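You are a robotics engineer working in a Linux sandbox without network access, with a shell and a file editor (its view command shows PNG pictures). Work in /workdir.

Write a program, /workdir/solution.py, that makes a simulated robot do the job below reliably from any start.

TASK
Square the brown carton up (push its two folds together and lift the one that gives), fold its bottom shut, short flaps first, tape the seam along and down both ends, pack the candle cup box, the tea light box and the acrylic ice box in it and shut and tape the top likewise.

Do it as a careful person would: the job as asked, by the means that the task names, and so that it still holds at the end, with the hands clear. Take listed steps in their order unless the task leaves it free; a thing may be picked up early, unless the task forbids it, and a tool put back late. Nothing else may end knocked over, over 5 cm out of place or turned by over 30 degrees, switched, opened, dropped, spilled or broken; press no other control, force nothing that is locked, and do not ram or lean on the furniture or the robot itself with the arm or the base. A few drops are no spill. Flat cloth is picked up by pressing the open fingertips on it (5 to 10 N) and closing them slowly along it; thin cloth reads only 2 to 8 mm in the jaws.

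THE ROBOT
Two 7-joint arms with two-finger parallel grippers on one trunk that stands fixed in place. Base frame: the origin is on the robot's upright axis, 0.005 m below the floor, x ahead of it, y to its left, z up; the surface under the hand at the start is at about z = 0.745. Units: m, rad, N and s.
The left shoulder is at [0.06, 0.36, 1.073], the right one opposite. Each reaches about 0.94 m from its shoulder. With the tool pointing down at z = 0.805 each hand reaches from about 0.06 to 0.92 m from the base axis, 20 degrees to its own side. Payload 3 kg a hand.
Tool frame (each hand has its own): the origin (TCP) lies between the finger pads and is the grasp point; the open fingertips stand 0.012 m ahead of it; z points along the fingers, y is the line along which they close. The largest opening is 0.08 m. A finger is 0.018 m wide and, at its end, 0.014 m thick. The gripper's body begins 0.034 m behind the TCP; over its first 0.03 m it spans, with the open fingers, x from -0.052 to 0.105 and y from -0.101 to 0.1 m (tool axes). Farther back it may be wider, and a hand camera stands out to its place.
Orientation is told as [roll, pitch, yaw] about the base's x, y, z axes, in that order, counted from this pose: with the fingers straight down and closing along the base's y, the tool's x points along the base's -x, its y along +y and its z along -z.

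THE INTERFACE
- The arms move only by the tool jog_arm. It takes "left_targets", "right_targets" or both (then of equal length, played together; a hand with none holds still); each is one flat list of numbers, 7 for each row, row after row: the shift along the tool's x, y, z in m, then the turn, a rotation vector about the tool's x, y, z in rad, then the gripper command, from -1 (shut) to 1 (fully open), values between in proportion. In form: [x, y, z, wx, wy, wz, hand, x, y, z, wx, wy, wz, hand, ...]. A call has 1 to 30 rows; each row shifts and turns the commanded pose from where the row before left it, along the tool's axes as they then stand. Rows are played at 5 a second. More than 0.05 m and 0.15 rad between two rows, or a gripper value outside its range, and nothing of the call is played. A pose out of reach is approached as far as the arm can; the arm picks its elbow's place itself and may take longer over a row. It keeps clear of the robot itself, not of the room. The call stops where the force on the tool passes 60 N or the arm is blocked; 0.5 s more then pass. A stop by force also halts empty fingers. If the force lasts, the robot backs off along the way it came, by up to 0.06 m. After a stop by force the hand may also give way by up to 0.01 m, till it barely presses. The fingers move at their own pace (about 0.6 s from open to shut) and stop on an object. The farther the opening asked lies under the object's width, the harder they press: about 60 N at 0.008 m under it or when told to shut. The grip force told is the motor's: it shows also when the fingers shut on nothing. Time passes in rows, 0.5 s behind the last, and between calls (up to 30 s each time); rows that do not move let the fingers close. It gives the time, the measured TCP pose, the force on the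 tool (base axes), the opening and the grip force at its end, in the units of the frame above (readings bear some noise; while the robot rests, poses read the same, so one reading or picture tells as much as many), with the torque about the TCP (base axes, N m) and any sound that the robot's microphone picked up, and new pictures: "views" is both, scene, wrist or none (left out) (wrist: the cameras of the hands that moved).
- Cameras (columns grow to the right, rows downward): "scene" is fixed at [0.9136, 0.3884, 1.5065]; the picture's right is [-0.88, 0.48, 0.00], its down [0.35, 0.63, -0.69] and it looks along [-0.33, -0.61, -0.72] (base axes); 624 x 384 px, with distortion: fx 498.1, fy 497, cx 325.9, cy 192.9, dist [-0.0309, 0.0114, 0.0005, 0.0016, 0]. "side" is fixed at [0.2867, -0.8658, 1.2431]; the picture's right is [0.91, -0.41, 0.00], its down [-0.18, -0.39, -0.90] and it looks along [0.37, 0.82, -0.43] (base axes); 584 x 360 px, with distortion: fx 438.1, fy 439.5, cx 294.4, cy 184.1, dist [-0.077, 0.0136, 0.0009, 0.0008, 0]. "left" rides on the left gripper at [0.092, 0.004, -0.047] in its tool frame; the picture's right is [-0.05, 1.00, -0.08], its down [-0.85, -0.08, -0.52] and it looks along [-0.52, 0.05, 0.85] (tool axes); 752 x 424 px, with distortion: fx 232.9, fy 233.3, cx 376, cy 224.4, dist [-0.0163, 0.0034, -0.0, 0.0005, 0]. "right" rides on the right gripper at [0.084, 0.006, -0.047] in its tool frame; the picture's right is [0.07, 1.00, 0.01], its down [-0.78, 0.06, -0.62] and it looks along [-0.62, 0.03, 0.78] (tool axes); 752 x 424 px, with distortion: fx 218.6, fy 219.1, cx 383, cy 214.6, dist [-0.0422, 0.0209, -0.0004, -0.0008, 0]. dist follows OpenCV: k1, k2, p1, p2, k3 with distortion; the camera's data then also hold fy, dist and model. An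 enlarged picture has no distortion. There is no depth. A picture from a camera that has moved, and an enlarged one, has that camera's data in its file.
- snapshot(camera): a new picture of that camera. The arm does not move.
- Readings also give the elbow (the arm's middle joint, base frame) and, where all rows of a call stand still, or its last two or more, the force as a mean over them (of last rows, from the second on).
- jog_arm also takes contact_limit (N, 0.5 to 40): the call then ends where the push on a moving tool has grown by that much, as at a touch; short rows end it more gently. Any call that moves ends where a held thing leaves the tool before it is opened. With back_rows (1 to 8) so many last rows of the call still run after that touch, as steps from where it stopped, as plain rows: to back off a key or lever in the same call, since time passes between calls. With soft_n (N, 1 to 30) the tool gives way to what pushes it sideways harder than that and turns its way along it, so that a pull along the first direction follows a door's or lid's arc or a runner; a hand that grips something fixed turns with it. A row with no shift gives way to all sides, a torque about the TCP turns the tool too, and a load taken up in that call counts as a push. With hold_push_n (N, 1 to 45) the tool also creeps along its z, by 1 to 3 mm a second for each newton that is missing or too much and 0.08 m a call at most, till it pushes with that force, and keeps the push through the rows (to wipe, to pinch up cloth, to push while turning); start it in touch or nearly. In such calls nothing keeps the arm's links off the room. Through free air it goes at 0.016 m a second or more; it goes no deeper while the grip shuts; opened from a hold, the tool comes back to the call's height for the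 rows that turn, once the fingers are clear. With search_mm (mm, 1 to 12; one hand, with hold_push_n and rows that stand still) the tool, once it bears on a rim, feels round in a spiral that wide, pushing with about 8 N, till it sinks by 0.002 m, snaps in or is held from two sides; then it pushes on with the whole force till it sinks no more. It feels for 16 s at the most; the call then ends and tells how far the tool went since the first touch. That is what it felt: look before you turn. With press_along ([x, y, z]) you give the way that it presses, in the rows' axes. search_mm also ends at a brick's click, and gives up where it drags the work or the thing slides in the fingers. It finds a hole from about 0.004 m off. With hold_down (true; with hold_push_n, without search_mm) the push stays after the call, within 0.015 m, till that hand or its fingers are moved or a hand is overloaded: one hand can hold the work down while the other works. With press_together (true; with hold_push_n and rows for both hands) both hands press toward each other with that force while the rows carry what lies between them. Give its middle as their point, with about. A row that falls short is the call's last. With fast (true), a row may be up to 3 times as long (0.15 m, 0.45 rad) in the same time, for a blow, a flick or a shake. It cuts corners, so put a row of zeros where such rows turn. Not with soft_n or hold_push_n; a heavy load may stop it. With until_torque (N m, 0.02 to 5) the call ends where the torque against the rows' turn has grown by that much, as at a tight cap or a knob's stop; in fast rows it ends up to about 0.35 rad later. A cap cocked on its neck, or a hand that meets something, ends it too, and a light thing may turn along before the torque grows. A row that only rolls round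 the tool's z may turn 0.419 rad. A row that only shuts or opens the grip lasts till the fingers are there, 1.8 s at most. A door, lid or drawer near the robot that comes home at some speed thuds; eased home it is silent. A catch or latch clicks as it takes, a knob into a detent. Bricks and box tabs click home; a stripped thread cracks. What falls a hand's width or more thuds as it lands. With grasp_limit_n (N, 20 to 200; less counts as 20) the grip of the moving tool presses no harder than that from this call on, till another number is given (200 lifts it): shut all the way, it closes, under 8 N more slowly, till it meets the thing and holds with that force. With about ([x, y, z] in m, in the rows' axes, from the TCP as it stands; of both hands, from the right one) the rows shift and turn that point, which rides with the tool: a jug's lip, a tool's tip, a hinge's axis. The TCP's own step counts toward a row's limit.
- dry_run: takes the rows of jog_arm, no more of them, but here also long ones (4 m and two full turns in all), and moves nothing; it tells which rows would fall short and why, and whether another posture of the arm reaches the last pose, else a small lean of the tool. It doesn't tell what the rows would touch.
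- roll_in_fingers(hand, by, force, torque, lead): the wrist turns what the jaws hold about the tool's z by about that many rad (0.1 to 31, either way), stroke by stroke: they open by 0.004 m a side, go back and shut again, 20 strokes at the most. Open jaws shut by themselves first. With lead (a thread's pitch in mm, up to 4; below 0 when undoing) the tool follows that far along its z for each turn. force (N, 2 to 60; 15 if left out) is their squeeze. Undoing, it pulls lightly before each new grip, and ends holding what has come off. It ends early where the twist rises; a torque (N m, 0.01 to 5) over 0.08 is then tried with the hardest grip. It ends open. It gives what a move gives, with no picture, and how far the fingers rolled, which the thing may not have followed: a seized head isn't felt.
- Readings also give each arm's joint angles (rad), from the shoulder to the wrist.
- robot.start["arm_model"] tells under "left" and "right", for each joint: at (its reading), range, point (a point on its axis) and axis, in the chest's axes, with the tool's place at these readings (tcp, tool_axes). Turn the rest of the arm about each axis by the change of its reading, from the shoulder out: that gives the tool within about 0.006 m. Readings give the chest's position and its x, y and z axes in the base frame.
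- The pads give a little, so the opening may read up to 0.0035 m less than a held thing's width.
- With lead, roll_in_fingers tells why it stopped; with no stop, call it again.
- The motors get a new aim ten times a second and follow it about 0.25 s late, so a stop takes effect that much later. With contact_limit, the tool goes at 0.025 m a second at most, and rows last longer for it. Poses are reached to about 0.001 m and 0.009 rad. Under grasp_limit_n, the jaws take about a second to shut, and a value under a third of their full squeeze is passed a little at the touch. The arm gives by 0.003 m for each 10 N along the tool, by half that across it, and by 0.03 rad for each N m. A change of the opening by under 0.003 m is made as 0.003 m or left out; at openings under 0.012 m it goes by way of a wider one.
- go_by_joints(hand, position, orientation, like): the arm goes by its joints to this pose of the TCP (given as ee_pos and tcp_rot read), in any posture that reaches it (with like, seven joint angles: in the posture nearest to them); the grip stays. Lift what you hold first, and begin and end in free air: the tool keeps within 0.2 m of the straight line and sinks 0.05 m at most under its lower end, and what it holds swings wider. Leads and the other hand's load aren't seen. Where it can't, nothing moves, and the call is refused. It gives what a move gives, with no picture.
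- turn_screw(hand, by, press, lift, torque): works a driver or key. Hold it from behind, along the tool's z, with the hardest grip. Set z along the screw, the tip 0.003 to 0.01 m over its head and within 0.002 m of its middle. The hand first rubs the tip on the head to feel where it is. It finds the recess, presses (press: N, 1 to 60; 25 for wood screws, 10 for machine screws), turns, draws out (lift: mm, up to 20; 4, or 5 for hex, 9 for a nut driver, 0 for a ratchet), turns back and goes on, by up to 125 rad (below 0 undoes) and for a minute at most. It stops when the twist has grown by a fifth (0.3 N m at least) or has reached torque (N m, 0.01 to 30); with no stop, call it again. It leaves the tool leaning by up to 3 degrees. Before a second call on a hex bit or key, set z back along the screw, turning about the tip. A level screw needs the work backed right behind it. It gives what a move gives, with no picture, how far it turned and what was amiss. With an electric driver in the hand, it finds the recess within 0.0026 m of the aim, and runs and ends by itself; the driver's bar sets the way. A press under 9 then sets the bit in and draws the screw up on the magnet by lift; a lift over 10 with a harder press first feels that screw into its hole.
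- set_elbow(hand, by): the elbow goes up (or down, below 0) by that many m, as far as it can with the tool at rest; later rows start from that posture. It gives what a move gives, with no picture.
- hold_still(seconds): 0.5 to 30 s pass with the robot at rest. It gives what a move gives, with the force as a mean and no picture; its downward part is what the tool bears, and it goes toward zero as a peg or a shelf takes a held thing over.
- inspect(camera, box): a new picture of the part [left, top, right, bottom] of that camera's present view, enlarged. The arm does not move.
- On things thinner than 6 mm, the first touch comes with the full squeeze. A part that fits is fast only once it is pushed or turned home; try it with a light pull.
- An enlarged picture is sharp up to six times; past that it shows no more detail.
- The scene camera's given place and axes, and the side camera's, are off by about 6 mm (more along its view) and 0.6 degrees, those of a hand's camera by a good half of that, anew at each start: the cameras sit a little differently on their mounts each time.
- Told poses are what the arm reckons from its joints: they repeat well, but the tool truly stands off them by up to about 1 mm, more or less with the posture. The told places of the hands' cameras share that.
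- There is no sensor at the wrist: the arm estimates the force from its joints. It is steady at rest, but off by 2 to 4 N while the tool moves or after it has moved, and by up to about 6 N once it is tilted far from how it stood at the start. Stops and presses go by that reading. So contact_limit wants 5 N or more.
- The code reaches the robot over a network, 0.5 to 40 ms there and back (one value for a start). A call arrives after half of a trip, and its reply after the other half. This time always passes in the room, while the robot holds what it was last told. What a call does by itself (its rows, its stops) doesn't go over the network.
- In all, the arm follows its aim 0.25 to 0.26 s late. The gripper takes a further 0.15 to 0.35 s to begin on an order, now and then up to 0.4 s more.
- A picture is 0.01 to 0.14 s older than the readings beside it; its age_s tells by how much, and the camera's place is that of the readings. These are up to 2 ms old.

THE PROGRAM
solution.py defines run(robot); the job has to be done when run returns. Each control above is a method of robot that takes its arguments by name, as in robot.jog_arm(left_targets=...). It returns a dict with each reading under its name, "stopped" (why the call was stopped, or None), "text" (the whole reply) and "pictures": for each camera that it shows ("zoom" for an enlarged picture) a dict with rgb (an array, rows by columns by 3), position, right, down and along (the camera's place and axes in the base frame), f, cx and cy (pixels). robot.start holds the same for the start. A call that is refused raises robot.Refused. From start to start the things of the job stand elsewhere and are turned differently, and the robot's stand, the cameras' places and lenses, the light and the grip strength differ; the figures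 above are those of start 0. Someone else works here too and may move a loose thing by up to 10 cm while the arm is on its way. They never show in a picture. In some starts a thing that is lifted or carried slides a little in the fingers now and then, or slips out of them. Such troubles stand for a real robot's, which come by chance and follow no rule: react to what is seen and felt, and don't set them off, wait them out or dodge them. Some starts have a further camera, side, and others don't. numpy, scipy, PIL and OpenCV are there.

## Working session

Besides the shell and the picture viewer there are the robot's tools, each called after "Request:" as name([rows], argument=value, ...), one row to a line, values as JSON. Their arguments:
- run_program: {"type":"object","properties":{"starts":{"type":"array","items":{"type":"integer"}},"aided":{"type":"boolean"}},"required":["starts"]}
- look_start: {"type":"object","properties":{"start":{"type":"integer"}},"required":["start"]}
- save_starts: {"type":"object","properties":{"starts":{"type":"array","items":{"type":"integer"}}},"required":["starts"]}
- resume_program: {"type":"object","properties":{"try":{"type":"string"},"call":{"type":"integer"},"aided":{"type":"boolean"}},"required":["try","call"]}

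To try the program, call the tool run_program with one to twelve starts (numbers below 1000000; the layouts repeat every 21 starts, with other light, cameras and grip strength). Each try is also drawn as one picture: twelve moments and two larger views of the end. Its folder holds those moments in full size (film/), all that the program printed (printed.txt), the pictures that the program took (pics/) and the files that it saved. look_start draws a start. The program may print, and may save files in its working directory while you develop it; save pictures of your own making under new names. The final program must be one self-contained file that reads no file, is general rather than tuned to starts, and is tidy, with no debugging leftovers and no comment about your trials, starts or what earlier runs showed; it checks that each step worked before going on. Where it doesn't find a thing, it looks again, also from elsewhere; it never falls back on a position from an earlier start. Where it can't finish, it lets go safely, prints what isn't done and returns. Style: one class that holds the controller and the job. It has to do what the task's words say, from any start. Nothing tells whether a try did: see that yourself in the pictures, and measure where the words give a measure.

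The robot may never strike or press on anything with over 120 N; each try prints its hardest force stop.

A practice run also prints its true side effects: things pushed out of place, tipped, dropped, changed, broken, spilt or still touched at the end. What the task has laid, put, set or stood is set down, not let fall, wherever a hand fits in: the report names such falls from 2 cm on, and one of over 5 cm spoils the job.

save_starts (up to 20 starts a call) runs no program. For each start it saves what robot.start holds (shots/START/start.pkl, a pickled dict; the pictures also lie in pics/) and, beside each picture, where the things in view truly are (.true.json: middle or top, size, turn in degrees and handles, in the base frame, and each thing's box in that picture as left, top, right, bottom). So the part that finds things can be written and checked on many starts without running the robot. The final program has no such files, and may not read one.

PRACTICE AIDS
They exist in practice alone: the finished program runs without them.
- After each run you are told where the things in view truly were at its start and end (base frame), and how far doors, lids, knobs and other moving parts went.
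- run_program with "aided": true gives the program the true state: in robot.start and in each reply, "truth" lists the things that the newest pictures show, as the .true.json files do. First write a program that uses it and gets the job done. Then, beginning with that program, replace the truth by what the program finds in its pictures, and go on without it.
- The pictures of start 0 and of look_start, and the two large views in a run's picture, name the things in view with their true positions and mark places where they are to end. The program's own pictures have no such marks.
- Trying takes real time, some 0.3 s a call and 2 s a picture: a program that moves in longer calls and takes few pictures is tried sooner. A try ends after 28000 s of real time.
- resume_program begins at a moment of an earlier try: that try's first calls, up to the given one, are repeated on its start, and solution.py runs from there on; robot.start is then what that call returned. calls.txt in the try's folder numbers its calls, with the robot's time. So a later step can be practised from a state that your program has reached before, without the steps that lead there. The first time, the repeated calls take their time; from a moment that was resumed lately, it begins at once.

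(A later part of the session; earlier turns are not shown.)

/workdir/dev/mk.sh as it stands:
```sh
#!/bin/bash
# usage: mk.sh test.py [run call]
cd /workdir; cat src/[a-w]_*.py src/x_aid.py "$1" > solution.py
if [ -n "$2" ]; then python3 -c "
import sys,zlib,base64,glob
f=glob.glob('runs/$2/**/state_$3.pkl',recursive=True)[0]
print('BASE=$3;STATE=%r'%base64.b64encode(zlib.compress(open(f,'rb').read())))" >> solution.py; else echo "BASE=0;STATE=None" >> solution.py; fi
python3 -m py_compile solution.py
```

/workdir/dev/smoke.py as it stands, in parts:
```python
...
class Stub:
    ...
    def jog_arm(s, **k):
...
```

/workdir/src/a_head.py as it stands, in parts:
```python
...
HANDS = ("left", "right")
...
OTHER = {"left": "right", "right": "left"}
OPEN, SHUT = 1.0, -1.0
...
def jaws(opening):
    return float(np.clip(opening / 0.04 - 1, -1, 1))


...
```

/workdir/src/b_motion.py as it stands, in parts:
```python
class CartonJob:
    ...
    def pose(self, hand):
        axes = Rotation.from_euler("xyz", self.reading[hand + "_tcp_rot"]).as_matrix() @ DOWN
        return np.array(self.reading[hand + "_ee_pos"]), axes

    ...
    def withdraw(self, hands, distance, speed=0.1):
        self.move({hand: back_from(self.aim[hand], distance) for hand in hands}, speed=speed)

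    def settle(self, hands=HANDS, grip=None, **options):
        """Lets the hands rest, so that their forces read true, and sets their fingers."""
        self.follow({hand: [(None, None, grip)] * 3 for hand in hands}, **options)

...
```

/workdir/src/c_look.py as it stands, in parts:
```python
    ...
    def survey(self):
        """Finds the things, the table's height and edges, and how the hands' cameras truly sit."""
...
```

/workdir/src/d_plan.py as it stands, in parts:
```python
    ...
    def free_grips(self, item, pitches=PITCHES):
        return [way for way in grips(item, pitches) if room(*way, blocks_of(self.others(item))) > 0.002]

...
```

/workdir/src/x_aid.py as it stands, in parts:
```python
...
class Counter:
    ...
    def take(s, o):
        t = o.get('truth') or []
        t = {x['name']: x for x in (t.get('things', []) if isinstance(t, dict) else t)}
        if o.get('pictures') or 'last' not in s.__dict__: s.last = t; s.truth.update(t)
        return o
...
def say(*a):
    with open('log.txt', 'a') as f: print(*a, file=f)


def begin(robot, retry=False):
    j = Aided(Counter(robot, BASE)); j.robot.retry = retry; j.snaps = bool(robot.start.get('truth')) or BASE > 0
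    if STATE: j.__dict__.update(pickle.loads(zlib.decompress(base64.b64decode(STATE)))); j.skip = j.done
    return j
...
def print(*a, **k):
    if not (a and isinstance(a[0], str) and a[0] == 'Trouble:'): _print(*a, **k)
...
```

Request:
run_program(starts=[58])

```text
start 58: the program ran to its end; ended at 256 s after 240 calls; force stops 0; side effects: none; picture: runs/091_start58/film.png
truly, at the start (base frame, m): brown carton middle [0.633, -0.108, 0.739], turned -49.0 degrees; candle cup box middle [0.797, 0.009, 0.758], turned 81.0 degrees; brown carton inside top [0.599, -0.137, 0.808], turned -49.0 degrees; tea light box middle [0.603, 0.132, 0.756], turned 58.0 degrees; acrylic ice box middle [0.516, 0.178, 0.757], turned 110.0 degrees; brown carton left top flap middle [0.676, -0.034, 0.745], turned to 0.0 degrees (shut 90.0, open 0.0); brown carton left wall middle [0.615, -0.087, 0.745], turned to 2.0 degrees (shut 90.0, open 0.0); brown carton front bottom flap middle [0.568, -0.163, 0.739], turned to 0.0 degrees (shut 90.0, open 0.0); brown carton left bottom flap middle [0.553, -0.14, 0.745], turned to 0.0 degrees (shut 90.0, open 0.0); brown carton back bottom flap middle [0.656, -0.266, 0.747], turned to 0.0 degrees (shut 90.0, open 0.0); brown carton front top flap middle [0.697, -0.053, 0.739], turned to 0.0 degrees (shut 90.0, open 0.0); brown carton right bottom flap middle [0.677, -0.284, 0.741], turned to -0.0 degrees (shut 90.0, open 0.0); brown carton back wall middle [0.72, -0.21, 0.747], turned to 178.0 degrees (shut 90.0, open 0.0); red tape gun middle [0.688, -0.446, 0.766], turned -41.0 degrees; brown carton right wall middle [0.739, -0.231, 0.741], turned to 2.0 degrees (shut 90.0, open 0.0)
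truly, at the end (base frame, m): brown carton middle [0.633, -0.108, 0.739], turned -49.0 degrees; candle cup box middle [0.797, 0.009, 0.758], turned 81.0 degrees; brown carton inside top [0.599, -0.137, 0.808], turned -49.0 degrees; tea light box middle [0.603, 0.132, 0.756], turned 58.0 degrees; acrylic ice box middle [0.516, 0.178, 0.757], turned 110.0 degrees; brown carton left top flap middle [0.676, -0.034, 0.745], turned to 0.0 degrees (shut 90.0, open 0.0); brown carton left wall middle [0.615, -0.087, 0.745], turned to 2.0 degrees (shut 90.0, open 0.0); brown carton front bottom flap middle [0.568, -0.163, 0.739], turned to 0.0 degrees (shut 90.0, open 0.0); brown carton left bottom flap middle [0.553, -0.14, 0.745], turned to 0.0 degrees (shut 90.0, open 0.0); brown carton back bottom flap middle [0.656, -0.266, 0.747], turned to 0.0 degrees (shut 90.0, open 0.0); brown carton front top flap middle [0.697, -0.053, 0.739], turned to 0.0 degrees (shut 90.0, open 0.0); brown carton right bottom flap middle [0.677, -0.284, 0.741], turned to -0.0 degrees (shut 90.0, open 0.0); brown carton back wall middle [0.72, -0.21, 0.747], turned to 178.0 degrees (shut 90.0, open 0.0); red tape gun middle [0.688, -0.446, 0.766], turned -41.0 degrees; brown carton right wall middle [0.739, -0.231, 0.741], turned to 2.0 degrees (shut 90.0, open 0.0)
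truly, parts that move: brown carton left top flap turns from 90 (shut) to 0 (open) degrees: 0 at the start, 0 to 0 on the way, 0 at the end; brown carton left wall turns from 90 (shut) to 0 (open) degrees: 2 at the start, 2 to 2 on the way, 2 at the end; brown carton front bottom flap turns from 90 (shut) to 0 (open) degrees: 0 at the start, 0 to 0 on the way, 0 at the end; brown carton left bottom flap turns from 90 (shut) to 0 (open) degrees: 0 at the start, 0 to 0 on the way, 0 at the end; brown carton back bottom flap turns from 90 (shut) to 0 (open) degrees: 0 at the start, 0 to 0 on the way, 0 at the end; brown carton front top flap turns from 90 (shut) to 0 (open) degrees: 0 at the start, 0 to 0 on the way, 0 at the end; brown carton right bottom flap turns from 90 (shut) to 0 (open) degrees: -0 at the start, -0 to -0 on the way, -0 at the end; brown carton back wall turns from 90 (shut) to 0 (open) degrees: 178 at the start, 178 to 178 on the way, 178 at the end
```

```bash
cd /workdir && tail -3 runs/091_start58/log.txt | cut -c1-900
```

```text
T 5.6  |  | 1.7 1.7 1.7 | 1.7 1.7 1.7 | 1.4 1.4 1.4 | 1.4 1.4 1.4 | -1.3 -1.3 -1.3 | -0.9 -1.3 -1.3 | 1.4 1.4 1.4 | 1.4 1.4 1.4 | 1.0 1.0 1.0 | 1.0 1.0 1.0 | -1.2 -1.2 -1.2 | 0.7 -1.2 -1.2 | 2.1 -0.9 -0.9 |  | 1.7 1.7 1.7 | 1.3 1.3 1.3 | 1.4 1.4 1.4 | 0.7 0.7 0.7 | 1.8 -1.3 -1.3 | 1.0 1.0 1.0 | 1.4 1.4 1.4 | 1.8 1.8 1.8 | 1.0 1.0 1.0 |  | 1.8 -1.2 -1.2 | 1.1 1.1 1.1 | 1.0 -0.9 -0.9 |  | 1.7 1.7 1.7 | 1.3 1.3 1.3 | 1.4 1.4 1.4 | 1.8 -1.2 -1.2 | -1.3 -1.3 -1.3 | 1.4 1.4 1.4 | 1.4 1.4 1.4 |  | 1.0 1.0 1.0 | -0.9 -0.9 -0.9
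T 19  |  |  |  |  | 0.7 0.7 0.7 | 0.6 0.6 0.6 |  |  |  | 2.9 -0.2 -0.2 | 3.4 0.2 0.2 |  |  |  | 3.3 0.2 0.2 | 0.6 0.6 0.6 |  | 2.9 0.3 0.3 |  |  | 1.0 -0.1 -0.1 |  |  |  | 2.9 -0.2 -0.2 |  |  |  | 0.6 0.2 0.2 | -0.6 -0.6 -0.6 | 1.0 -0.2 -0.2 |  | 0.7 0.3 0.3 |  |  | 2.5 -0.5 -0.5 |  |  | 
T 3.2  | -0.9 -0.9 -0.9 |  |  | -0.5 -0.5 -0.5 | 0.7 0.7 0.7 |  |  |  |  |  |  |  |  |  | -0.9 -0.9 -0.9 |  |  | -0.5 -0.5 -0.5 | 0.7 0.7 0.7 |  |  |  |  |  |  |  |  |  | -0.9 -0.9 -0.9 |  |  | -0.5 -0.5 -0.5 | 0.7 0.7 0.7 |  |  |  |  |  | 
```

```bash
cd /workdir && for x in 088_start58:17 088_start15:28 088_start15:57 088_start24:28 088_start50:28 088_start50:109 084_start50:19 084_start50:50 084_start24:63; do r=${x%:*}; n=${x#*:}; echo $x $(awk -v n=$n '$1>=n-2 && $1<=n+1 {printf "%s ", $2}' runs/$r/calls.txt); done; grep -h -B1 -A3 '\[50\]\|\[65\]' runs/084_start50/log.txt | cut -c1-200; grep -h -B2 -A2 '\[36\]' runs/075_start15/log.txt | cut -c1-200
```

```text
088_start58:17 65.9 68.2 69.5 70.5
088_start15:28 78.5 80.2 81.5 82.5
088_start15:57 118.7 120.8 122.6 123.6
088_start24:28 79.3 81.0 82.9 83.9
088_start50:28 78.5 80.4 81.6 82.6
088_start50:109 188.1 190.2 191.7 192.8
084_start50:19 87.1 90.0 92.0 92.0
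084_start50:50 169.0 171.8 173.6 173.6
084_start24:63 188.3 191.1 193.2 193.3
48 approach: tea light box off [ 1. -0.  0.] yaw -0.2 | there off [2. 0. 0.] yaw -0.3 | gain 0.00 support 0.92
  [50] ['stopped in row 4 (left hand): the held thing left the tool; the commanded pose is now the measured one']
52 trouble:  L[-0.2 -1.3 -0.6] R[-0.3 -0.7  1.1] | th 2.0  mid [ 0.685 -0.262  0.741] yaw -43.9 T [ 0.69  0.72 -0.  ]
TROUBLE require:75 < follow:864 < close_on:1254 < take:1241 < clear_away:1313 < make_room:1326 < make_room_to_open:1340 stopped in row 4 (left hand): the held thing left the tool; the commanded pose i
57 found: carton off [-0.  0. -0.] yaw 0.4 ang 2.0 support 0.50
--
62 approach: tea light box off [-0. -2.  0.] yaw -0.9 | there off [2. 0. 0.] yaw -0.4 | gain 0.00 support 0.63
  [65] ['heard: crack']
68 load: tea light box off [ 2. -3. -1.] yaw 0.4 pitch -0.0 shift [-1.3  0.   5. ] support 0.71 gap 0.0364 7 N
72 lowered: [-0.0002 -0.0001 -0.0016] L[ 0.3 -0.8 -0.8] R[ 1.1 -0.2  1. ] | 
77 found: acrylic ice box off [0. 0. 0.] yaw 0.4 support 0.85
32 found: tea light box off [-1.  1. -0.] yaw 0.3 support 0.88
34 approach: tea light box off [-1.  1. -0.] yaw 0.3 | there off [-0.  0. -0.] yaw 0.1 | gain 0.01 support 0.60
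  [36] ['heard: crack']
40 trouble:  L[-1.5  0.8 -0.1] R[ 0.  -0.3 -2.2] | th 2.0  mid [ 0.73  -0.337  0.75 ] yaw -29.9 T [0.5  0.87 0.  ]
TROUBLE require:72 < check_load:1151 < take:1135 < clear_away:1193 < make_room:1204 < make_room_to_open:1209 the tea light box is not in the fingers
```

```bash
cd /workdir && cat > solution.py <<'EOF'
def run(robot):
    def j(w): return w / 40 - 1
    def rd(o): return '%.2f %.1f/%.0f F%s' % (o['time'], o['right_finger_gap'] * 1000, o['right_finger_force'], o['right_ft_force']) + ' CRACK' * ('crack' in o['text']) + ' STOP' * bool(o['stopped'])
    print(rd(robot.start))
    o = robot.jog_arm(right_targets=[0, 0, 0, 0, 0, 0, j(51)] * 5, grasp_limit_n=20); print(rd(o))
    print([l for l in o['text'].split('\n') if not l.startswith(('left_', 'right_', 'chest'))])
    for _ in range(3): print(rd(robot.hold_still(seconds=0.5)))
EOF
```

```text
(no output)
```

Request:
resume_program(try="088_start58", call=16)

```text
start 58: the program ran to its end; ended at 73 s after 4 calls; force stops 0; side effects: order cups broken; picture: runs/092_start58/film.png
truly, at the start (base frame, m): brown carton middle [0.633, -0.108, 0.739], turned -49.0 degrees; candle cup box middle [0.797, 0.009, 0.758], turned 81.0 degrees; brown carton inside top [0.599, -0.137, 0.808], turned -49.0 degrees; tea light box middle [0.603, 0.132, 0.756], turned 58.0 degrees; acrylic ice box middle [0.516, 0.178, 0.757], turned 110.0 degrees; brown carton left top flap middle [0.676, -0.034, 0.745], turned to 0.0 degrees (shut 90.0, open 0.0); brown carton left wall middle [0.615, -0.087, 0.745], turned to 2.0 degrees (shut 90.0, open 0.0); brown carton front bottom flap middle [0.568, -0.163, 0.739], turned to 0.0 degrees (shut 90.0, open 0.0);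 brown carton left bottom flap middle [0.553, -0.14, 0.745], turned to 0.0 degrees (shut 90.0, open 0.0); brown carton back bottom flap middle [0.656, -0.266, 0.747], turned to 0.0 degrees (shut 90.0, open 0.0); brown carton front top flap middle [0.697, -0.053, 0.739], turned to 0.0 degrees (shut 90.0, open 0.0); brown carton right bottom flap middle [0.677, -0.284, 0.741], turned to -0.0 degrees (shut 90.0, open 0.0); brown carton back wall middle [0.72, -0.21, 0.747], turned to 178.0 degrees (shut 90.0, open 0.0); red tape gun middle [0.688, -0.446, 0.766], turned -41.0 degrees; brown carton right wall middle [0.739, -0.231, 0.741], turned to 2.0 degrees (shut 90.0, open 0.0)
truly, at the end (base frame, m): brown carton middle [0.633, -0.108, 0.739], turned -49.0 degrees; candle cup box middle [0.797, 0.009, 0.758], turned 80.0 degrees; brown carton inside top [0.599, -0.137, 0.808], turned -49.0 degrees; tea light box middle [0.603, 0.132, 0.756], turned 58.0 degrees; acrylic ice box middle [0.516, 0.178, 0.757], turned 110.0 degrees; brown carton front top flap middle [0.697, -0.053, 0.739], turned to 0.0 degrees (shut 90.0, open 0.0); brown carton left top flap middle [0.676, -0.034, 0.745], turned to 0.0 degrees (shut 90.0, open 0.0); brown carton back top flap middle [0.785, -0.155, 0.747], turned to 0.0 degrees (shut 90.0, open 0.0); brown carton left wall middle [0.615, -0.087, 0.745], turned to 2.0 degrees (shut 90.0, open 0.0); brown carton back wall middle [0.72, -0.21, 0.747], turned to 178.0 degrees (shut 90.0, open 0.0); brown carton right wall middle [0.739, -0.231, 0.741], turned to 2.0 degrees (shut 90.0, open 0.0); leaflet middle [1.036, -0.146, 0.87], turned -99.0 degrees; brown carton left bottom flap middle [0.553, -0.14, 0.745], turned to 0.0 degrees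 (shut 90.0, open 0.0); brown carton front bottom flap middle [0.568, -0.163, 0.739], turned to 0.0 degrees (shut 90.0, open 0.0); brown carton back bottom flap middle [0.656, -0.266, 0.747], turned to 0.0 degrees (shut 90.0, open 0.0); brown carton right bottom flap middle [0.677, -0.284, 0.741], turned to -0.0 degrees (shut 90.0, open 0.0)
truly, parts that move: brown carton left top flap turns from 90 (shut) to 0 (open) degrees: 0 at the start, 0 to 0 on the way, 0 at the end; brown carton left wall turns from 90 (shut) to 0 (open) degrees: 2 at the start, 2 to 2 on the way, 2 at the end; brown carton front bottom flap turns from 90 (shut) to 0 (open) degrees: 0 at the start, 0 to 0 on the way, 0 at the end; brown carton left bottom flap turns from 90 (shut) to 0 (open) degrees: 0 at the start, 0 to 0 on the way, 0 at the end; brown carton back bottom flap turns from 90 (shut) to 0 (open) degrees: 0 at the start, 0 to 0 on the way, 0 at the end; brown carton front top flap turns from 90 (shut) to 0 (open) degrees: 0 at the start, 0 to 0 on the way, 0 at the end; brown carton right bottom flap turns from 90 (shut) to 0 (open) degrees: -0 at the start, -0 to -0 on the way, -0 at the end; brown carton back wall turns from 90 (shut) to 0 (open) degrees: 178 at the start, 178 to 178 on the way, 178 at the end
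68.20 55.9/0 F[3.2, 1.4, 0.8]
69.50 46.7/25 F[1.9, 1.3, 2.7] CRACK STOP
['time: 69.5', "right joints allow a turn about the tool's z of: [3.316, -2.793]", 'heard: crack', 'stopped in row 2 (right hand): the held thing left the tool; the commanded pose is now the measured one']
70.50 51.3/0 F[2.6, 1.5, 0.9]
71.50 51.3/0 F[2.7, 1.7, 0.9]
72.50 51.3/0 F[2.7, 1.8, 0.9]
```

```bash
cd /workdir && sed -i 's/j(51)\] \* 5, grasp_limit_n=20/j(51)] * 1, grasp_limit_n=20/' solution.py
```

```text
(no output)
```

Request:
resume_program(try="088_start58", call=16)

```text
start 58: the program ran to its end; ended at 73 s after 4 calls; force stops 0; side effects: order cups broken; picture: runs/093_start58/film.png
truly, at the start (base frame, m): brown carton middle [0.633, -0.108, 0.739], turned -49.0 degrees; candle cup box middle [0.797, 0.009, 0.758], turned 81.0 degrees; brown carton inside top [0.599, -0.137, 0.808], turned -49.0 degrees; tea light box middle [0.603, 0.132, 0.756], turned 58.0 degrees; acrylic ice box middle [0.516, 0.178, 0.757], turned 110.0 degrees; brown carton left top flap middle [0.676, -0.034, 0.745], turned to 0.0 degrees (shut 90.0, open 0.0); brown carton left wall middle [0.615, -0.087, 0.745], turned to 2.0 degrees (shut 90.0, open 0.0); brown carton front bottom flap middle [0.568, -0.163, 0.739], turned to 0.0 degrees (shut 90.0, open 0.0); brown carton left bottom flap middle [0.553, -0.14, 0.745], turned to 0.0 degrees (shut 90.0, open 0.0); brown carton back bottom flap middle [0.656, -0.266, 0.747], turned to 0.0 degrees (shut 90.0, open 0.0); brown carton front top flap middle [0.697, -0.053, 0.739], turned to 0.0 degrees (shut 90.0, open 0.0); brown carton right bottom flap middle [0.677, -0.284, 0.741], turned to -0.0 degrees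 (shut 90.0, open 0.0); brown carton back wall middle [0.72, -0.21, 0.747], turned to 178.0 degrees (shut 90.0, open 0.0); red tape gun middle [0.688, -0.446, 0.766], turned -41.0 degrees; brown carton right wall middle [0.739, -0.231, 0.741], turned to 2.0 degrees (shut 90.0, open 0.0)
truly, at the end (base frame, m): brown carton middle [0.633, -0.108, 0.739], turned -49.0 degrees; candle cup box middle [0.797, 0.009, 0.758], turned 80.0 degrees; brown carton inside top [0.599, -0.137, 0.808], turned -49.0 degrees; tea light box middle [0.603, 0.132, 0.756], turned 58.0 degrees; acrylic ice box middle [0.516, 0.178, 0.757], turned 110.0 degrees; brown carton front top flap middle [0.697, -0.053, 0.739], turned to 0.0 degrees (shut 90.0, open 0.0); brown carton left top flap middle [0.676, -0.034, 0.745], turned to 0.0 degrees (shut 90.0, open 0.0); brown carton back top flap middle [0.785, -0.155, 0.747], turned to 0.0 degrees (shut 90.0, open 0.0); brown carton left wall middle [0.615, -0.087, 0.745], turned to 2.0 degrees (shut 90.0, open 0.0); brown carton back wall middle [0.72, -0.21, 0.747], turned to 178.0 degrees (shut 90.0, open 0.0); brown carton right wall middle [0.739, -0.231, 0.741], turned to 2.0 degrees (shut 90.0, open 0.0); leaflet middle [1.036, -0.146, 0.87], turned -99.0 degrees; brown carton left bottom flap middle [0.553, -0.14, 0.745], turned to 0.0 degrees (shut 90.0, open 0.0); brown carton front bottom flap middle [0.568, -0.163, 0.739], turned to 0.0 degrees (shut 90.0, open 0.0); brown carton back bottom flap middle [0.656, -0.266, 0.747], turned to 0.0 degrees (shut 90.0, open 0.0); brown carton right bottom flap middle [0.677, -0.284, 0.741], turned to -0.0 degrees (shut 90.0, open 0.0)
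truly, parts that move: brown carton left top flap turns from 90 (shut) to 0 (open) degrees: 0 at the start, 0 to 0 on the way, 0 at the end; brown carton left wall turns from 90 (shut) to 0 (open) degrees: 2 at the start, 2 to 2 on the way, 2 at the end; brown carton front bottom flap turns from 90 (shut) to 0 (open) degrees: 0 at the start, 0 to 0 on the way, 0 at the end; brown carton left bottom flap turns from 90 (shut) to 0 (open) degrees: 0 at the start, 0 to 0 on the way, 0 at the end; brown carton back bottom flap turns from 90 (shut) to 0 (open) degrees: 0 at the start, 0 to 0 on the way, 0 at the end; brown carton front top flap turns from 90 (shut) to 0 (open) degrees: 0 at the start, 0 to 0 on the way, 0 at the end; brown carton right bottom flap turns from 90 (shut) to 0 (open) degrees: -0 at the start, -0 to -0 on the way, -0 at the end; brown carton back wall turns from 90 (shut) to 0 (open) degrees: 178 at the start, 178 to 178 on the way, 178 at the end
68.20 55.9/0 F[3.2, 1.4, 0.8]
69.50 46.7/25 F[1.9, 1.3, 2.7] CRACK STOP
['time: 69.5', "right joints allow a turn about the tool's z of: [3.316, -2.793]", 'heard: crack', 'stopped in row 1 (right hand): the held thing left the tool; the commanded pose is now the measured one']
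70.50 51.3/0 F[2.6, 1.5, 0.9]
71.50 51.3/0 F[2.7, 1.7, 0.9]
72.50 51.3/0 F[2.7, 1.8, 0.9]
```

```bash
cd /workdir && sed -i 's/\[0, 0, 0, 0, 0, 0, j(51)\] \* 1, grasp_limit_n=20/[0, 0, -0.045, 0, 0, 0, j(51)] + [0, 0, -0.003, 0, 0, 0, j(51)] * 3, grasp_limit_n=20/' solution.py
```

```text
(no output)
```

Request:
resume_program(try="088_start58", call=16)

```text
start 58: the program ran to its end; ended at 73 s after 4 calls; force stops 0; side effects: none; picture: runs/094_start58/film.png
truly, at the start (base frame, m): brown carton middle [0.633, -0.108, 0.739], turned -49.0 degrees; candle cup box middle [0.797, 0.009, 0.758], turned 81.0 degrees; brown carton inside top [0.599, -0.137, 0.808], turned -49.0 degrees; tea light box middle [0.603, 0.132, 0.756], turned 58.0 degrees; acrylic ice box middle [0.516, 0.178, 0.757], turned 110.0 degrees; brown carton left top flap middle [0.676, -0.034, 0.745], turned to 0.0 degrees (shut 90.0, open 0.0); brown carton left wall middle [0.615, -0.087, 0.745], turned to 2.0 degrees (shut 90.0, open 0.0); brown carton front bottom flap middle [0.568, -0.163, 0.739], turned to 0.0 degrees (shut 90.0, open 0.0); brown carton left bottom flap middle [0.553, -0.14, 0.745], turned to 0.0 degrees (shut 90.0, open 0.0); brown carton back bottom flap middle [0.656, -0.266, 0.747], turned to 0.0 degrees (shut 90.0, open 0.0); brown carton front top flap middle [0.697, -0.053, 0.739], turned to 0.0 degrees (shut 90.0, open 0.0); brown carton right bottom flap middle [0.677, -0.284, 0.741], turned to -0.0 degrees (shut 90.0, open 0.0); brown carton back wall middle [0.72, -0.21, 0.747], turned to 178.0 degrees (shut 90.0, open 0.0); red tape gun middle [0.688, -0.446, 0.766], turned -41.0 degrees; brown carton right wall middle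 [0.739, -0.231, 0.741], turned to 2.0 degrees (shut 90.0, open 0.0)
truly, at the end (base frame, m): brown carton middle [0.633, -0.108, 0.739], turned -49.0 degrees; candle cup box middle [0.797, 0.009, 0.758], turned 80.0 degrees; brown carton inside top [0.599, -0.137, 0.808], turned -49.0 degrees; tea light box middle [0.603, 0.132, 0.756], turned 58.0 degrees; acrylic ice box middle [0.516, 0.178, 0.757], turned 110.0 degrees; brown carton front top flap middle [0.697, -0.053, 0.739], turned to 0.0 degrees (shut 90.0, open 0.0); brown carton left top flap middle [0.676, -0.034, 0.745], turned to 0.0 degrees (shut 90.0, open 0.0); brown carton back top flap middle [0.785, -0.155, 0.747], turned to 0.0 degrees (shut 90.0, open 0.0); brown carton left wall middle [0.615, -0.087, 0.745], turned to 2.0 degrees (shut 90.0, open 0.0); brown carton back wall middle [0.72, -0.21, 0.747], turned to 178.0 degrees (shut 90.0, open 0.0); brown carton right wall middle [0.739, -0.231, 0.741], turned to 2.0 degrees (shut 90.0, open 0.0); leaflet middle [1.036, -0.146, 0.87], turned -99.0 degrees; brown carton left bottom flap middle [0.553, -0.14, 0.745], turned to 0.0 degrees (shut 90.0, open 0.0); brown carton front bottom flap middle [0.568, -0.163, 0.739], turned to 0.0 degrees (shut 90.0, open 0.0); brown carton back bottom flap middle [0.656, -0.266, 0.747], turned to 0.0 degrees (shut 90.0, open 0.0); brown carton right bottom flap middle [0.677, -0.284, 0.741], turned to -0.0 degrees (shut 90.0, open 0.0)
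truly, parts that move: brown carton left top flap turns from 90 (shut) to 0 (open) degrees: 0 at the start, 0 to 0 on the way, 0 at the end; brown carton left wall turns from 90 (shut) to 0 (open) degrees: 2 at the start, 2 to 2 on the way, 2 at the end; brown carton front bottom flap turns from 90 (shut) to 0 (open) degrees: 0 at the start, 0 to 0 on the way, 0 at the end; brown carton left bottom flap turns from 90 (shut) to 0 (open) degrees: 0 at the start, 0 to 0 on the way, 0 at the end; brown carton back bottom flap turns from 90 (shut) to 0 (open) degrees: 0 at the start, 0 to 0 on the way, 0 at the end; brown carton front top flap turns from 90 (shut) to 0 (open) degrees: 0 at the start, 0 to 0 on the way, 0 at the end; brown carton right bottom flap turns from 90 (shut) to 0 (open) degrees: -0 at the start, -0 to -0 on the way, -0 at the end; brown carton back wall turns from 90 (shut) to 0 (open) degrees: 178 at the start, 178 to 178 on the way, 178 at the end
68.20 55.9/0 F[3.2, 1.4, 0.8]
69.50 52.1/0 F[2.2, 1.7, -0.3]
['time: 69.5', "right joints allow a turn about the tool's z of: [3.491, -2.793]"]
70.50 52.1/0 F[2.2, 1.8, -0.4]
71.60 52.1/0 F[2.2, 1.8, -0.5]
72.60 52.1/0 F[2.3, 1.8, -0.6]
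```

```bash
cd /workdir && grep -o 'grasp_limit_n=[a-z0-9]*); return.*\|^LIMITS.*' runs/086_start50/solution.py; tail -14 runs/085_start50/solution.py | cut -c1-170; cat > dev/t8.py <<'EOF'

def run(robot):
    s = begin(robot); s.skip = 0; s.survey()
    sg = [1]
    def row(h, w, **k):
        sg[0] *= -1
        return robot.jog_arm(**{h + '_targets': [0, 0, 0, 0, 0, 0, jaws(w / 1000)], OTHER[h] + '_targets': [sg[0] * 0.004, 0, 0, 0, 0, 0, 1]}, **k)
    def close_on(h, item):
        w = item.size[1] * 1000; say('T', item.name, h)
        for k in range(36):
            up, d, limit = ((4, 1.6, 200), (16, 3, 200), (16, 3, 20))[k // 12]
            robot.jog_arm(**{h + '_targets': [0, 0, 0, 0, 0, 0, jaws((w + up) / 1000)] * 3}, grasp_limit_n=limit)
            O = [row(h, w - d) for _ in range(4)]
            say('T', k, *['%.1f/%.0f' % (o[h + '_finger_gap'] * 1000 - w, o[h + '_finger_force']) + 'C' * ('crack' in o['text']) + 'S' * bool(o['stopped']) for o in O])
            if any('crack' in o['text'] for o in O):
                o = robot.jog_arm(**{h + '_targets': [0, 0, 0, 0, 0, 0, jaws(0.78 * w / 1000)] * 6}); say('T crushed', o[h + '_finger_gap'], o[h + '_finger_force']); w = o[h + '_finger_gap'] * 1000 + o[h + '_finger_force'] / 4.5
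        raise RuntimeError
    s.close_on = close_on
    for b in s.boxes:
        if not s.free_grips(b): continue
        try: s.take(b, [b])
        except RuntimeError as e:
            if str(e): say('T ..', str(e)[:60])
            s.aim = {h: s.pose(h) for h in HANDS}; s.settle(HANDS, jaws(0.068)); s.withdraw(HANDS, 0.04); s.settle(HANDS, OPEN)
EOF
dev/mk.sh dev/t8.py
```

```text
grasp_limit_n=limit); return tell(h)
LIMITS = dict(zip(BOXES, (200, 20, 20)))
def run(robot):
    def g(w, n=5, **k):
        o = robot.jog_arm(left_targets=[0, 0, 0, 0, 0, 0, w / 0.04 - 1] * n, **k)
        return '%.4f %.1f N %s' % (o['left_finger_gap'], o['left_finger_force'], [l[:50] for l in o['text'].split('\n') if 'heard' in l or 'stopped' in l] or '')
    print(robot.start['left_finger_gap'])
    for t in (0.052, 0.0515, 0.051, 0.0505, 0.05, 0.0495, 0.049, 0.0485, 0.048, 0.047):
        print(t, '|', g(t + 0.005, grasp_limit_n=20), '|', g(t))
```

Request:
run_program(starts=[50], aided=true)

```text
start 50: the program ran to its end; ended at 636 s after 576 calls; force stops 0; side effects: order cups broken; order lights broken; order ice broken; picture: runs/095_start50/film.png
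truly, at the start (base frame, m): brown carton middle [0.636, -0.215, 0.737], turned -44.0 degrees; candle cup box middle [0.482, -0.029, 0.756], turned -85.0 degrees; brown carton inside top [0.605, -0.247, 0.806], turned -44.0 degrees; tea light box middle [0.668, 0.028, 0.754], turned 157.0 degrees; acrylic ice box middle [0.658, 0.187, 0.755], turned -68.0 degrees; brown carton left bottom flap middle [0.56, -0.254, 0.743], turned to 0.0 degrees (shut 90.0, open 0.0); brown carton front bottom flap middle [0.577, -0.276, 0.737], turned to 0.0 degrees (shut 90.0, open 0.0); brown carton left wall middle [0.616, -0.196, 0.743], turned to 2.0 degrees (shut 90.0, open 0.0); brown carton left top flap middle [0.673, -0.137, 0.743], turned to 0.0 degrees (shut 90.0, open 0.0); brown carton back bottom flap middle [0.674, -0.37, 0.745], turned to 0.0 degrees (shut 90.0, open 0.0); brown carton front top flap middle [0.695, -0.154, 0.737], turned to 0.0 degrees (shut 90.0, open 0.0); brown carton right bottom flap middle [0.697, -0.386, 0.739], turned to -0.0 degrees (shut 90.0, open 0.0); brown carton back wall middle [0.733, -0.309, 0.745], turned to 178.0 degrees (shut 90.0, open 0.0)
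truly, at the end (base frame, m): brown carton middle [0.636, -0.215, 0.737], turned -44.0 degrees; candle cup box middle [0.482, -0.029, 0.756], turned -85.0 degrees; brown carton inside top [0.605, -0.247, 0.806], turned -44.0 degrees; tea light box middle [0.669, 0.029, 0.754], turned 157.0 degrees; acrylic ice box middle [0.657, 0.188, 0.755], turned -68.0 degrees; leaflet middle [0.952, 0.088, 0.867], turned -39.0 degrees; brown carton left top flap middle [0.673, -0.137, 0.743], turned to 0.0 degrees (shut 90.0, open 0.0); brown carton front top flap middle [0.695, -0.154, 0.737], turned to 0.0 degrees (shut 90.0, open 0.0); brown carton left wall middle [0.616, -0.196, 0.743], turned to 2.0 degrees (shut 90.0, open 0.0)
truly, parts that move: brown carton left bottom flap turns from 90 (shut) to 0 (open) degrees: 0 at the start, 0 to 0 on the way, 0 at the end; brown carton front bottom flap turns from 90 (shut) to 0 (open) degrees: 0 at the start, 0 to 0 on the way, 0 at the end; brown carton left wall turns from 90 (shut) to 0 (open) degrees: 2 at the start, 2 to 2 on the way, 2 at the end; brown carton left top flap turns from 90 (shut) to 0 (open) degrees: 0 at the start, 0 to 0 on the way, 0 at the end; brown carton back bottom flap turns from 90 (shut) to 0 (open) degrees: 0 at the start, 0 to 0 on the way, 0 at the end; brown carton front top flap turns from 90 (shut) to 0 (open) degrees: 0 at the start, 0 to 0 on the way, 0 at the end; brown carton right bottom flap turns from 90 (shut) to 0 (open) degrees: -0 at the start, -0 to -0 on the way, -0 at the end; brown carton back wall turns from 90 (shut) to 0 (open) degrees: 178 at the start, 178 to 178 on the way, 178 at the end
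```

```bash
cd /workdir && grep '^T ' runs/095_start50/log.txt | cut -c3- | python3 -c "
import sys,re
for l in sys.stdin:
    p=l.split()
    if not p[0].isdigit(): print('\n'+l.strip()); continue
    v=[tuple(map(float,re.sub('[CS]','',x).split('/'))) for x in p[1:]]
    same=max(a[1] for a in v[1:])-min(a[1] for a in v[1:])<=1.5 and v[0][1]<=v[1][1]+1.5 and not re.search('[CS]',l)
    print(p[-1] if same else '['+p[0]+': '+' '.join(p[1:])+']',end=' ' if int(p[0])%12<11 else '\n')
"
```

```text
candle cup box right
-1.0/3 -1.0/4 [2: -1.0/4 -1.0/2 -1.0/3 -1.0/3] -1.0/3 -1.0/3 -1.0/4 -1.0/3 -1.0/3 -1.0/3 -1.0/3 -1.0/3 -1.0/3
-1.3/5 -1.3/5 -1.7/6 -2.0/6 -1.7/4 [17: -2.0/6 -2.0/3 -2.0/3 -2.0/3] -2.0/3 [19: -2.7/8 -3.4/0CS -3.4/0 -3.4/0] 
crushed 0.0422 10.2
-1.7/5 -2.0/6 -1.7/4 -2.0/7
-2.0/6 -2.0/6 -2.0/7 -2.0/6 -2.0/6 -2.0/7 -2.0/6 -2.0/6 -2.0/6 -2.0/6 -2.0/6 -2.0/6

tea light box right
[0: -1.5/0CS -1.5/0 -1.5/0 -1.5/0] 
crushed 0.0343 4.9
[1: -6.8/14S -1.4/0 -1.4/0 -1.4/0] -1.4/0 -1.4/0 -1.4/0 -1.4/0 -1.4/0 -1.4/0 -1.4/0 -1.4/0 -1.4/0 -1.4/0
-3.4/0 -3.4/0 -3.4/0 -3.4/0 -3.4/0 -3.4/0 -3.4/0 -3.4/0 -3.4/0 -3.4/0 -3.4/0 -3.4/0
-3.4/0 -3.1/0 -1.4/0 -3.4/0 -3.4/0 -3.4/0 -3.4/0 -1.4/0 -3.4/0 -3.4/0 -1.7/0 -1.7/0

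acrylic ice box left
-0.7/4 -0.7/3 -0.4/3 [3: -1.0/12 -4.4/21CS -1.4/0 -1.4/0] 
crushed 0.0415 13.5
-1.7/0 -1.7/0 -1.7/0 -1.7/0 -1.7/0 -1.7/0 -1.7/0 -1.7/1
[12: -2.7/0S -2.7/0 -2.7/0 -2.7/0] -2.7/0 -2.7/0 -2.7/0 -2.7/0 -2.7/0 -2.7/0 -2.7/0 -2.7/0 -2.7/0 -2.7/0 -2.7/0
-1.7/0 -1.7/0 -1.3/0 -3.4/0 -3.4/0 -1.7/0 -1.7/0 -1.7/0 -1.7/0 -1.7/0 -1.7/0 -3.7/0
```

```bash
cd /workdir && cat > solution.py <<'EOF'
def run(robot):
    def j(w): return w / 40 - 1
    def rd(o): return '%.2f %.1f/%.0f F%s' % (o['time'], o['right_finger_gap'] * 1000, o['right_finger_force'], o['right_ft_force']) + ' CRACK' * ('crack' in o['text']) + ' STOP' * bool(o['stopped'])
    for n in (1, 1, 1, 1):
        print(rd(robot.jog_arm(right_targets=[0, 0, 0, 0, 0, 0, j(51)] * n, left_targets=[0, 0, -0.004, 0, 0, 0, 1] * n, grasp_limit_n=20)))
EOF
```

```text
(no output)
```

Request:
resume_program(try="088_start58", call=16)

```text
start 58: the program ran to its end; ended at 72 s after 4 calls; force stops 0; side effects: order cups broken; picture: runs/096_start58/film.png
truly, at the start (base frame, m): brown carton middle [0.633, -0.108, 0.739], turned -49.0 degrees; candle cup box middle [0.797, 0.009, 0.758], turned 81.0 degrees; brown carton inside top [0.599, -0.137, 0.808], turned -49.0 degrees; tea light box middle [0.603, 0.132, 0.756], turned 58.0 degrees; acrylic ice box middle [0.516, 0.178, 0.757], turned 110.0 degrees; brown carton left top flap middle [0.676, -0.034, 0.745], turned to 0.0 degrees (shut 90.0, open 0.0); brown carton left wall middle [0.615, -0.087, 0.745], turned to 2.0 degrees (shut 90.0, open 0.0); brown carton front bottom flap middle [0.568, -0.163, 0.739], turned to 0.0 degrees (shut 90.0, open 0.0); brown carton left bottom flap middle [0.553, -0.14, 0.745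], turned to 0.0 degrees (shut 90.0, open 0.0); brown carton back bottom flap middle [0.656, -0.266, 0.747], turned to 0.0 degrees (shut 90.0, open 0.0); brown carton front top flap middle [0.697, -0.053, 0.739], turned to 0.0 degrees (shut 90.0, open 0.0); brown carton right bottom flap middle [0.677, -0.284, 0.741], turned to -0.0 degrees (shut 90.0, open 0.0); brown carton back wall middle [0.72, -0.21, 0.747], turned to 178.0 degrees (shut 90.0, open 0.0); red tape gun middle [0.688, -0.446, 0.766], turned -41.0 degrees; brown carton right wall middle [0.739, -0.231, 0.741], turned to 2.0 degrees (shut 90.0, open 0.0)
truly, at the end (base frame, m): brown carton middle [0.633, -0.108, 0.739], turned -49.0 degrees; candle cup box middle [0.797, 0.009, 0.758], turned 80.0 degrees; brown carton inside top [0.599, -0.137, 0.808], turned -49.0 degrees; tea light box middle [0.603, 0.132, 0.756], turned 58.0 degrees; acrylic ice box middle [0.516, 0.178, 0.757], turned 110.0 degrees; brown carton front top flap middle [0.697, -0.053, 0.739], turned to 0.0 degrees (shut 90.0, open 0.0); brown carton left top flap middle [0.676, -0.034, 0.745], turned to 0.0 degrees (shut 90.0, open 0.0); brown carton back top flap middle [0.785, -0.155, 0.747], turned to 0.0 degrees (shut 90.0, open 0.0); brown carton left wall middle [0.615, -0.087, 0.745], turned to 2.0 degrees (shut 90.0, open 0.0); brown carton back wall middle [0.72, -0.21, 0.747], turned to 178.0 degrees (shut 90.0, open 0.0); brown carton right wall middle [0.739, -0.231, 0.741], turned to 2.0 degrees (shut 90.0, open 0.0); leaflet middle [1.036, -0.146, 0.87], turned -99.0 degrees; brown carton left bottom flap middle [0.553, -0.14, 0.745], turned to 0.0 degrees (shut 90.0, open 0.0); brown carton front bottom flap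 middle [0.568, -0.163, 0.739], turned to 0.0 degrees (shut 90.0, open 0.0); brown carton back bottom flap middle [0.656, -0.266, 0.747], turned to 0.0 degrees (shut 90.0, open 0.0); brown carton right bottom flap middle [0.677, -0.284, 0.741], turned to -0.0 degrees (shut 90.0, open 0.0)
truly, parts that move: brown carton left top flap turns from 90 (shut) to 0 (open) degrees: 0 at the start, 0 to 0 on the way, 0 at the end; brown carton left wall turns from 90 (shut) to 0 (open) degrees: 2 at the start, 2 to 2 on the way, 2 at the end; brown carton front bottom flap turns from 90 (shut) to 0 (open) degrees: 0 at the start, 0 to 0 on the way, 0 at the end; brown carton left bottom flap turns from 90 (shut) to 0 (open) degrees: 0 at the start, 0 to 0 on the way, 0 at the end; brown carton back bottom flap turns from 90 (shut) to 0 (open) degrees: 0 at the start, 0 to 0 on the way, 0 at the end; brown carton front top flap turns from 90 (shut) to 0 (open) degrees: 0 at the start, 0 to 0 on the way, 0 at the end; brown carton right bottom flap turns from 90 (shut) to 0 (open) degrees: -0 at the start, -0 to -0 on the way, -0 at the end; brown carton back wall turns from 90 (shut) to 0 (open) degrees: 178 at the start, 178 to 178 on the way, 178 at the end
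69.40 46.7/25 F[2.8, 0.6, 2.9] CRACK STOP
70.10 51.3/0 F[3.5, 1.7, 1.4]
70.80 51.3/0 F[3.3, 1.8, 1.3]
71.50 51.3/0 F[3.5, 1.8, 1.2]
```

```bash
cd /workdir && cat > solution.py <<'EOF'
def run(robot):
    def j(w): return w / 40 - 1
    def rd(o): return '%.1f/%.0f' % (o['right_finger_gap'] * 1000, o['right_finger_force']) + 'C' * ('crack' in o['text']) + 'S' * bool(o['stopped'])
    def g(w, n=1, x=0, **k):
        return robot.jog_arm(right_targets=[x, 0, 0, 0, 0, 0, j(w)] * n, **k)
    t = g(56, 1, 0.005)['time']; out = []
    for k in range(14):
        o = g(51); out.append('%s %.1fs' % (rd(o), o['time'] - t))
        if o['stopped']: break
        o = g(51, 3); out.append(rd(o) + ' |')
        if o['stopped']: break
        t = g(56, 3)['time']
    print(*out)
EOF
```

```text
(no output)
```

Request:
resume_program(try="088_start58", call=16)

```text
start 58: the program ran to its end; ended at 70 s after 2 calls; force stops 0; side effects: order cups broken; picture: runs/097_start58/film.png
truly, at the start (base frame, m): brown carton middle [0.633, -0.108, 0.739], turned -49.0 degrees; candle cup box middle [0.797, 0.009, 0.758], turned 81.0 degrees; brown carton inside top [0.599, -0.137, 0.808], turned -49.0 degrees; tea light box middle [0.603, 0.132, 0.756], turned 58.0 degrees; acrylic ice box middle [0.516, 0.178, 0.757], turned 110.0 degrees; brown carton left top flap middle [0.676, -0.034, 0.745], turned to 0.0 degrees (shut 90.0, open 0.0); brown carton left wall middle [0.615, -0.087, 0.745], turned to 2.0 degrees (shut 90.0, open 0.0); brown carton front bottom flap middle [0.568, -0.163, 0.739], turned to 0.0 degrees (shut 90.0, open 0.0); brown carton left bottom flap middle [0.553, -0.14, 0.745], turned to 0.0 degrees (shut 90.0, open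 0.0); brown carton back bottom flap middle [0.656, -0.266, 0.747], turned to 0.0 degrees (shut 90.0, open 0.0); brown carton front top flap middle [0.697, -0.053, 0.739], turned to 0.0 degrees (shut 90.0, open 0.0); brown carton right bottom flap middle [0.677, -0.284, 0.741], turned to -0.0 degrees (shut 90.0, open 0.0); brown carton back wall middle [0.72, -0.21, 0.747], turned to 178.0 degrees (shut 90.0, open 0.0); red tape gun middle [0.688, -0.446, 0.766], turned -41.0 degrees; brown carton right wall middle [0.739, -0.231, 0.741], turned to 2.0 degrees (shut 90.0, open 0.0)
truly, at the end (base frame, m): brown carton middle [0.633, -0.108, 0.739], turned -49.0 degrees; candle cup box middle [0.796, 0.009, 0.758], turned 80.0 degrees; brown carton inside top [0.599, -0.137, 0.808], turned -49.0 degrees; tea light box middle [0.603, 0.132, 0.756], turned 58.0 degrees; acrylic ice box middle [0.516, 0.178, 0.757], turned 110.0 degrees; brown carton front top flap middle [0.697, -0.053, 0.739], turned to 0.0 degrees (shut 90.0, open 0.0); brown carton left top flap middle [0.676, -0.034, 0.745], turned to 0.0 degrees (shut 90.0, open 0.0); brown carton back top flap middle [0.785, -0.155, 0.747], turned to 0.0 degrees (shut 90.0, open 0.0); brown carton left wall middle [0.615, -0.087, 0.745], turned to 2.0 degrees (shut 90.0, open 0.0); brown carton back wall middle [0.72, -0.21, 0.747], turned to 178.0 degrees (shut 90.0, open 0.0); brown carton right wall middle [0.739, -0.231, 0.741], turned to 2.0 degrees (shut 90.0, open 0.0); leaflet middle [1.036, -0.146, 0.87], turned -99.0 degrees; brown carton left bottom flap middle [0.553, -0.14, 0.745], turned to 0.0 degrees (shut 90.0, open 0.0); brown carton front bottom flap middle [0.568, -0.163, 0.739], turned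 to 0.0 degrees (shut 90.0, open 0.0); brown carton back bottom flap middle [0.656, -0.266, 0.747], turned to 0.0 degrees (shut 90.0, open 0.0); brown carton right bottom flap middle [0.677, -0.284, 0.741], turned to -0.0 degrees (shut 90.0, open 0.0)
truly, parts that move: brown carton left top flap turns from 90 (shut) to 0 (open) degrees: 0 at the start, 0 to 0 on the way, 0 at the end; brown carton left wall turns from 90 (shut) to 0 (open) degrees: 2 at the start, 2 to 2 on the way, 2 at the end; brown carton front bottom flap turns from 90 (shut) to 0 (open) degrees: 0 at the start, 0 to 0 on the way, 0 at the end; brown carton left bottom flap turns from 90 (shut) to 0 (open) degrees: 0 at the start, 0 to 0 on the way, 0 at the end; brown carton back bottom flap turns from 90 (shut) to 0 (open) degrees: 0 at the start, 0 to 0 on the way, 0 at the end; brown carton front top flap turns from 90 (shut) to 0 (open) degrees: 0 at the start, 0 to 0 on the way, 0 at the end; brown carton right bottom flap turns from 90 (shut) to 0 (open) degrees: -0 at the start, -0 to -0 on the way, -0 at the end; brown carton back wall turns from 90 (shut) to 0 (open) degrees: 178 at the start, 178 to 178 on the way, 178 at the end
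46.7/26CS 1.2s
```

```bash
cd /workdir && cat > solution.py <<'EOF'
import numpy as np
def run(robot):
    def j(w): return (52 + w) / 40 - 1
    def rd(o): return '%.1f/%.0f' % (o['right_finger_gap'] * 1000 - 52, o['right_finger_force']) + 'C' * ('crack' in o['text']) + 'S' * bool(o['stopped'])
    def g(w, n=1, x=0, **k):
        return robot.jog_arm(right_targets=[x, 0, 0, 0, 0, 0, j(w)] * n, **k)
    for step, values in ((5, (3, 2, 1)), (3.2, np.arange(0.5, -2.3, -0.25)), (4, np.arange(0.5, -2.3, -0.25)), (8, np.arange(0.5, -2.3, -0.25)), (5, np.arange(0.5, -2.3, -0.25))):
        out = []
        for a in values:
            g(a + step + 8, 2); p = g(a + step, 2); o = g(a, 1); t = o['time'] - p['time']
            if not o['stopped']: o = g(a, 3)
            out.append('%s>%.2f:%s %.1fs |' % (rd(p)[:-2], a, rd(o), t))
            if 'C' in out[-1] or 'S' in out[-1]: print(step, *out); return
        print(step, *out)
EOF
```

```text
(no output)
```

Request:
resume_program(try="088_start58", call=16)

```text
start 58: the program ran to its end; ended at 115 s after 39 calls; force stops 0; side effects: order cups broken; picture: runs/098_start58/film.png
truly, at the start (base frame, m): brown carton middle [0.633, -0.108, 0.739], turned -49.0 degrees; candle cup box middle [0.797, 0.009, 0.758], turned 81.0 degrees; brown carton inside top [0.599, -0.137, 0.808], turned -49.0 degrees; tea light box middle [0.603, 0.132, 0.756], turned 58.0 degrees; acrylic ice box middle [0.516, 0.178, 0.757], turned 110.0 degrees; brown carton left top flap middle [0.676, -0.034, 0.745], turned to 0.0 degrees (shut 90.0, open 0.0); brown carton left wall middle [0.615, -0.087, 0.745], turned to 2.0 degrees (shut 90.0, open 0.0); brown carton front bottom flap middle [0.568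, -0.163, 0.739], turned to 0.0 degrees (shut 90.0, open 0.0); brown carton left bottom flap middle [0.553, -0.14, 0.745], turned to 0.0 degrees (shut 90.0, open 0.0); brown carton back bottom flap middle [0.656, -0.266, 0.747], turned to 0.0 degrees (shut 90.0, open 0.0); brown carton front top flap middle [0.697, -0.053, 0.739], turned to 0.0 degrees (shut 90.0, open 0.0); brown carton right bottom flap middle [0.677, -0.284, 0.741], turned to -0.0 degrees (shut 90.0, open 0.0); brown carton back wall middle [0.72, -0.21, 0.747], turned to 178.0 degrees (shut 90.0, open 0.0); red tape gun middle [0.688, -0.446, 0.766], turned -41.0 degrees; brown carton right wall middle [0.739, -0.231, 0.741], turned to 2.0 degrees (shut 90.0, open 0.0)
truly, at the end (base frame, m): brown carton middle [0.633, -0.108, 0.739], turned -49.0 degrees; candle cup box middle [0.797, 0.009, 0.758], turned 80.0 degrees; brown carton inside top [0.599, -0.137, 0.808], turned -49.0 degrees; tea light box middle [0.603, 0.132, 0.756], turned 58.0 degrees; acrylic ice box middle [0.516, 0.178, 0.757], turned 110.0 degrees; brown carton front top flap middle [0.697, -0.053, 0.739], turned to 0.0 degrees (shut 90.0, open 0.0); brown carton left top flap middle [0.676, -0.034, 0.745], turned to 0.0 degrees (shut 90.0, open 0.0); brown carton back top flap middle [0.785, -0.155, 0.747], turned to 0.0 degrees (shut 90.0, open 0.0); brown carton left wall middle [0.615, -0.087, 0.745], turned to 2.0 degrees (shut 90.0, open 0.0); brown carton back wall middle [0.72, -0.21, 0.747], turned to 178.0 degrees (shut 90.0, open 0.0); brown carton right wall middle [0.739, -0.231, 0.741], turned to 2.0 degrees (shut 90.0, open 0.0); leaflet middle [1.036, -0.146, 0.87], turned -99.0 degrees; brown carton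 left bottom flap middle [0.553, -0.14, 0.745], turned to 0.0 degrees (shut 90.0, open 0.0); brown carton front bottom flap middle [0.568, -0.163, 0.739], turned to 0.0 degrees (shut 90.0, open 0.0); brown carton back bottom flap middle [0.656, -0.266, 0.747], turned to 0.0 degrees (shut 90.0, open 0.0); brown carton right bottom flap middle [0.677, -0.284, 0.741], turned to -0.0 degrees (shut 90.0, open 0.0)
truly, parts that move: brown carton left top flap turns from 90 (shut) to 0 (open) degrees: 0 at the start, 0 to 0 on the way, 0 at the end; brown carton left wall turns from 90 (shut) to 0 (open) degrees: 2 at the start, 2 to 2 on the way, 2 at the end; brown carton front bottom flap turns from 90 (shut) to 0 (open) degrees: 0 at the start, 0 to 0 on the way, 0 at the end; brown carton left bottom flap turns from 90 (shut) to 0 (open) degrees: 0 at the start, 0 to 0 on the way, 0 at the end; brown carton back bottom flap turns from 90 (shut) to 0 (open) degrees: 0 at the start, 0 to 0 on the way, 0 at the end; brown carton front top flap turns from 90 (shut) to 0 (open) degrees: 0 at the start, 0 to 0 on the way, 0 at the end; brown carton right bottom flap turns from 90 (shut) to 0 (open) degrees: -0 at the start, -0 to -0 on the way, -0 at the end; brown carton back wall turns from 90 (shut) to 0 (open) degrees: 178 at the start, 178 to 178 on the way, 178 at the end
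5 8.0>3.00:3.9/0 0.9s | 6.9>2.00:3.1/0 1.0s | 5.8>1.00:2.0/0 0.9s |
3.2 3.9>0.50:0.1/0 1.2s | 3.1>0.25:0.1/0 1.3s | 3.5>0.00:0.4/0 1.2s | 2.7>-0.25:0.1/1 1.2s | 3.1>-0.50:-0.3/3 1.3s | 2.7>-0.75:-0.7/10 1.2s | 2.3>-1.00:-5.3/26CS 1.2s |
```

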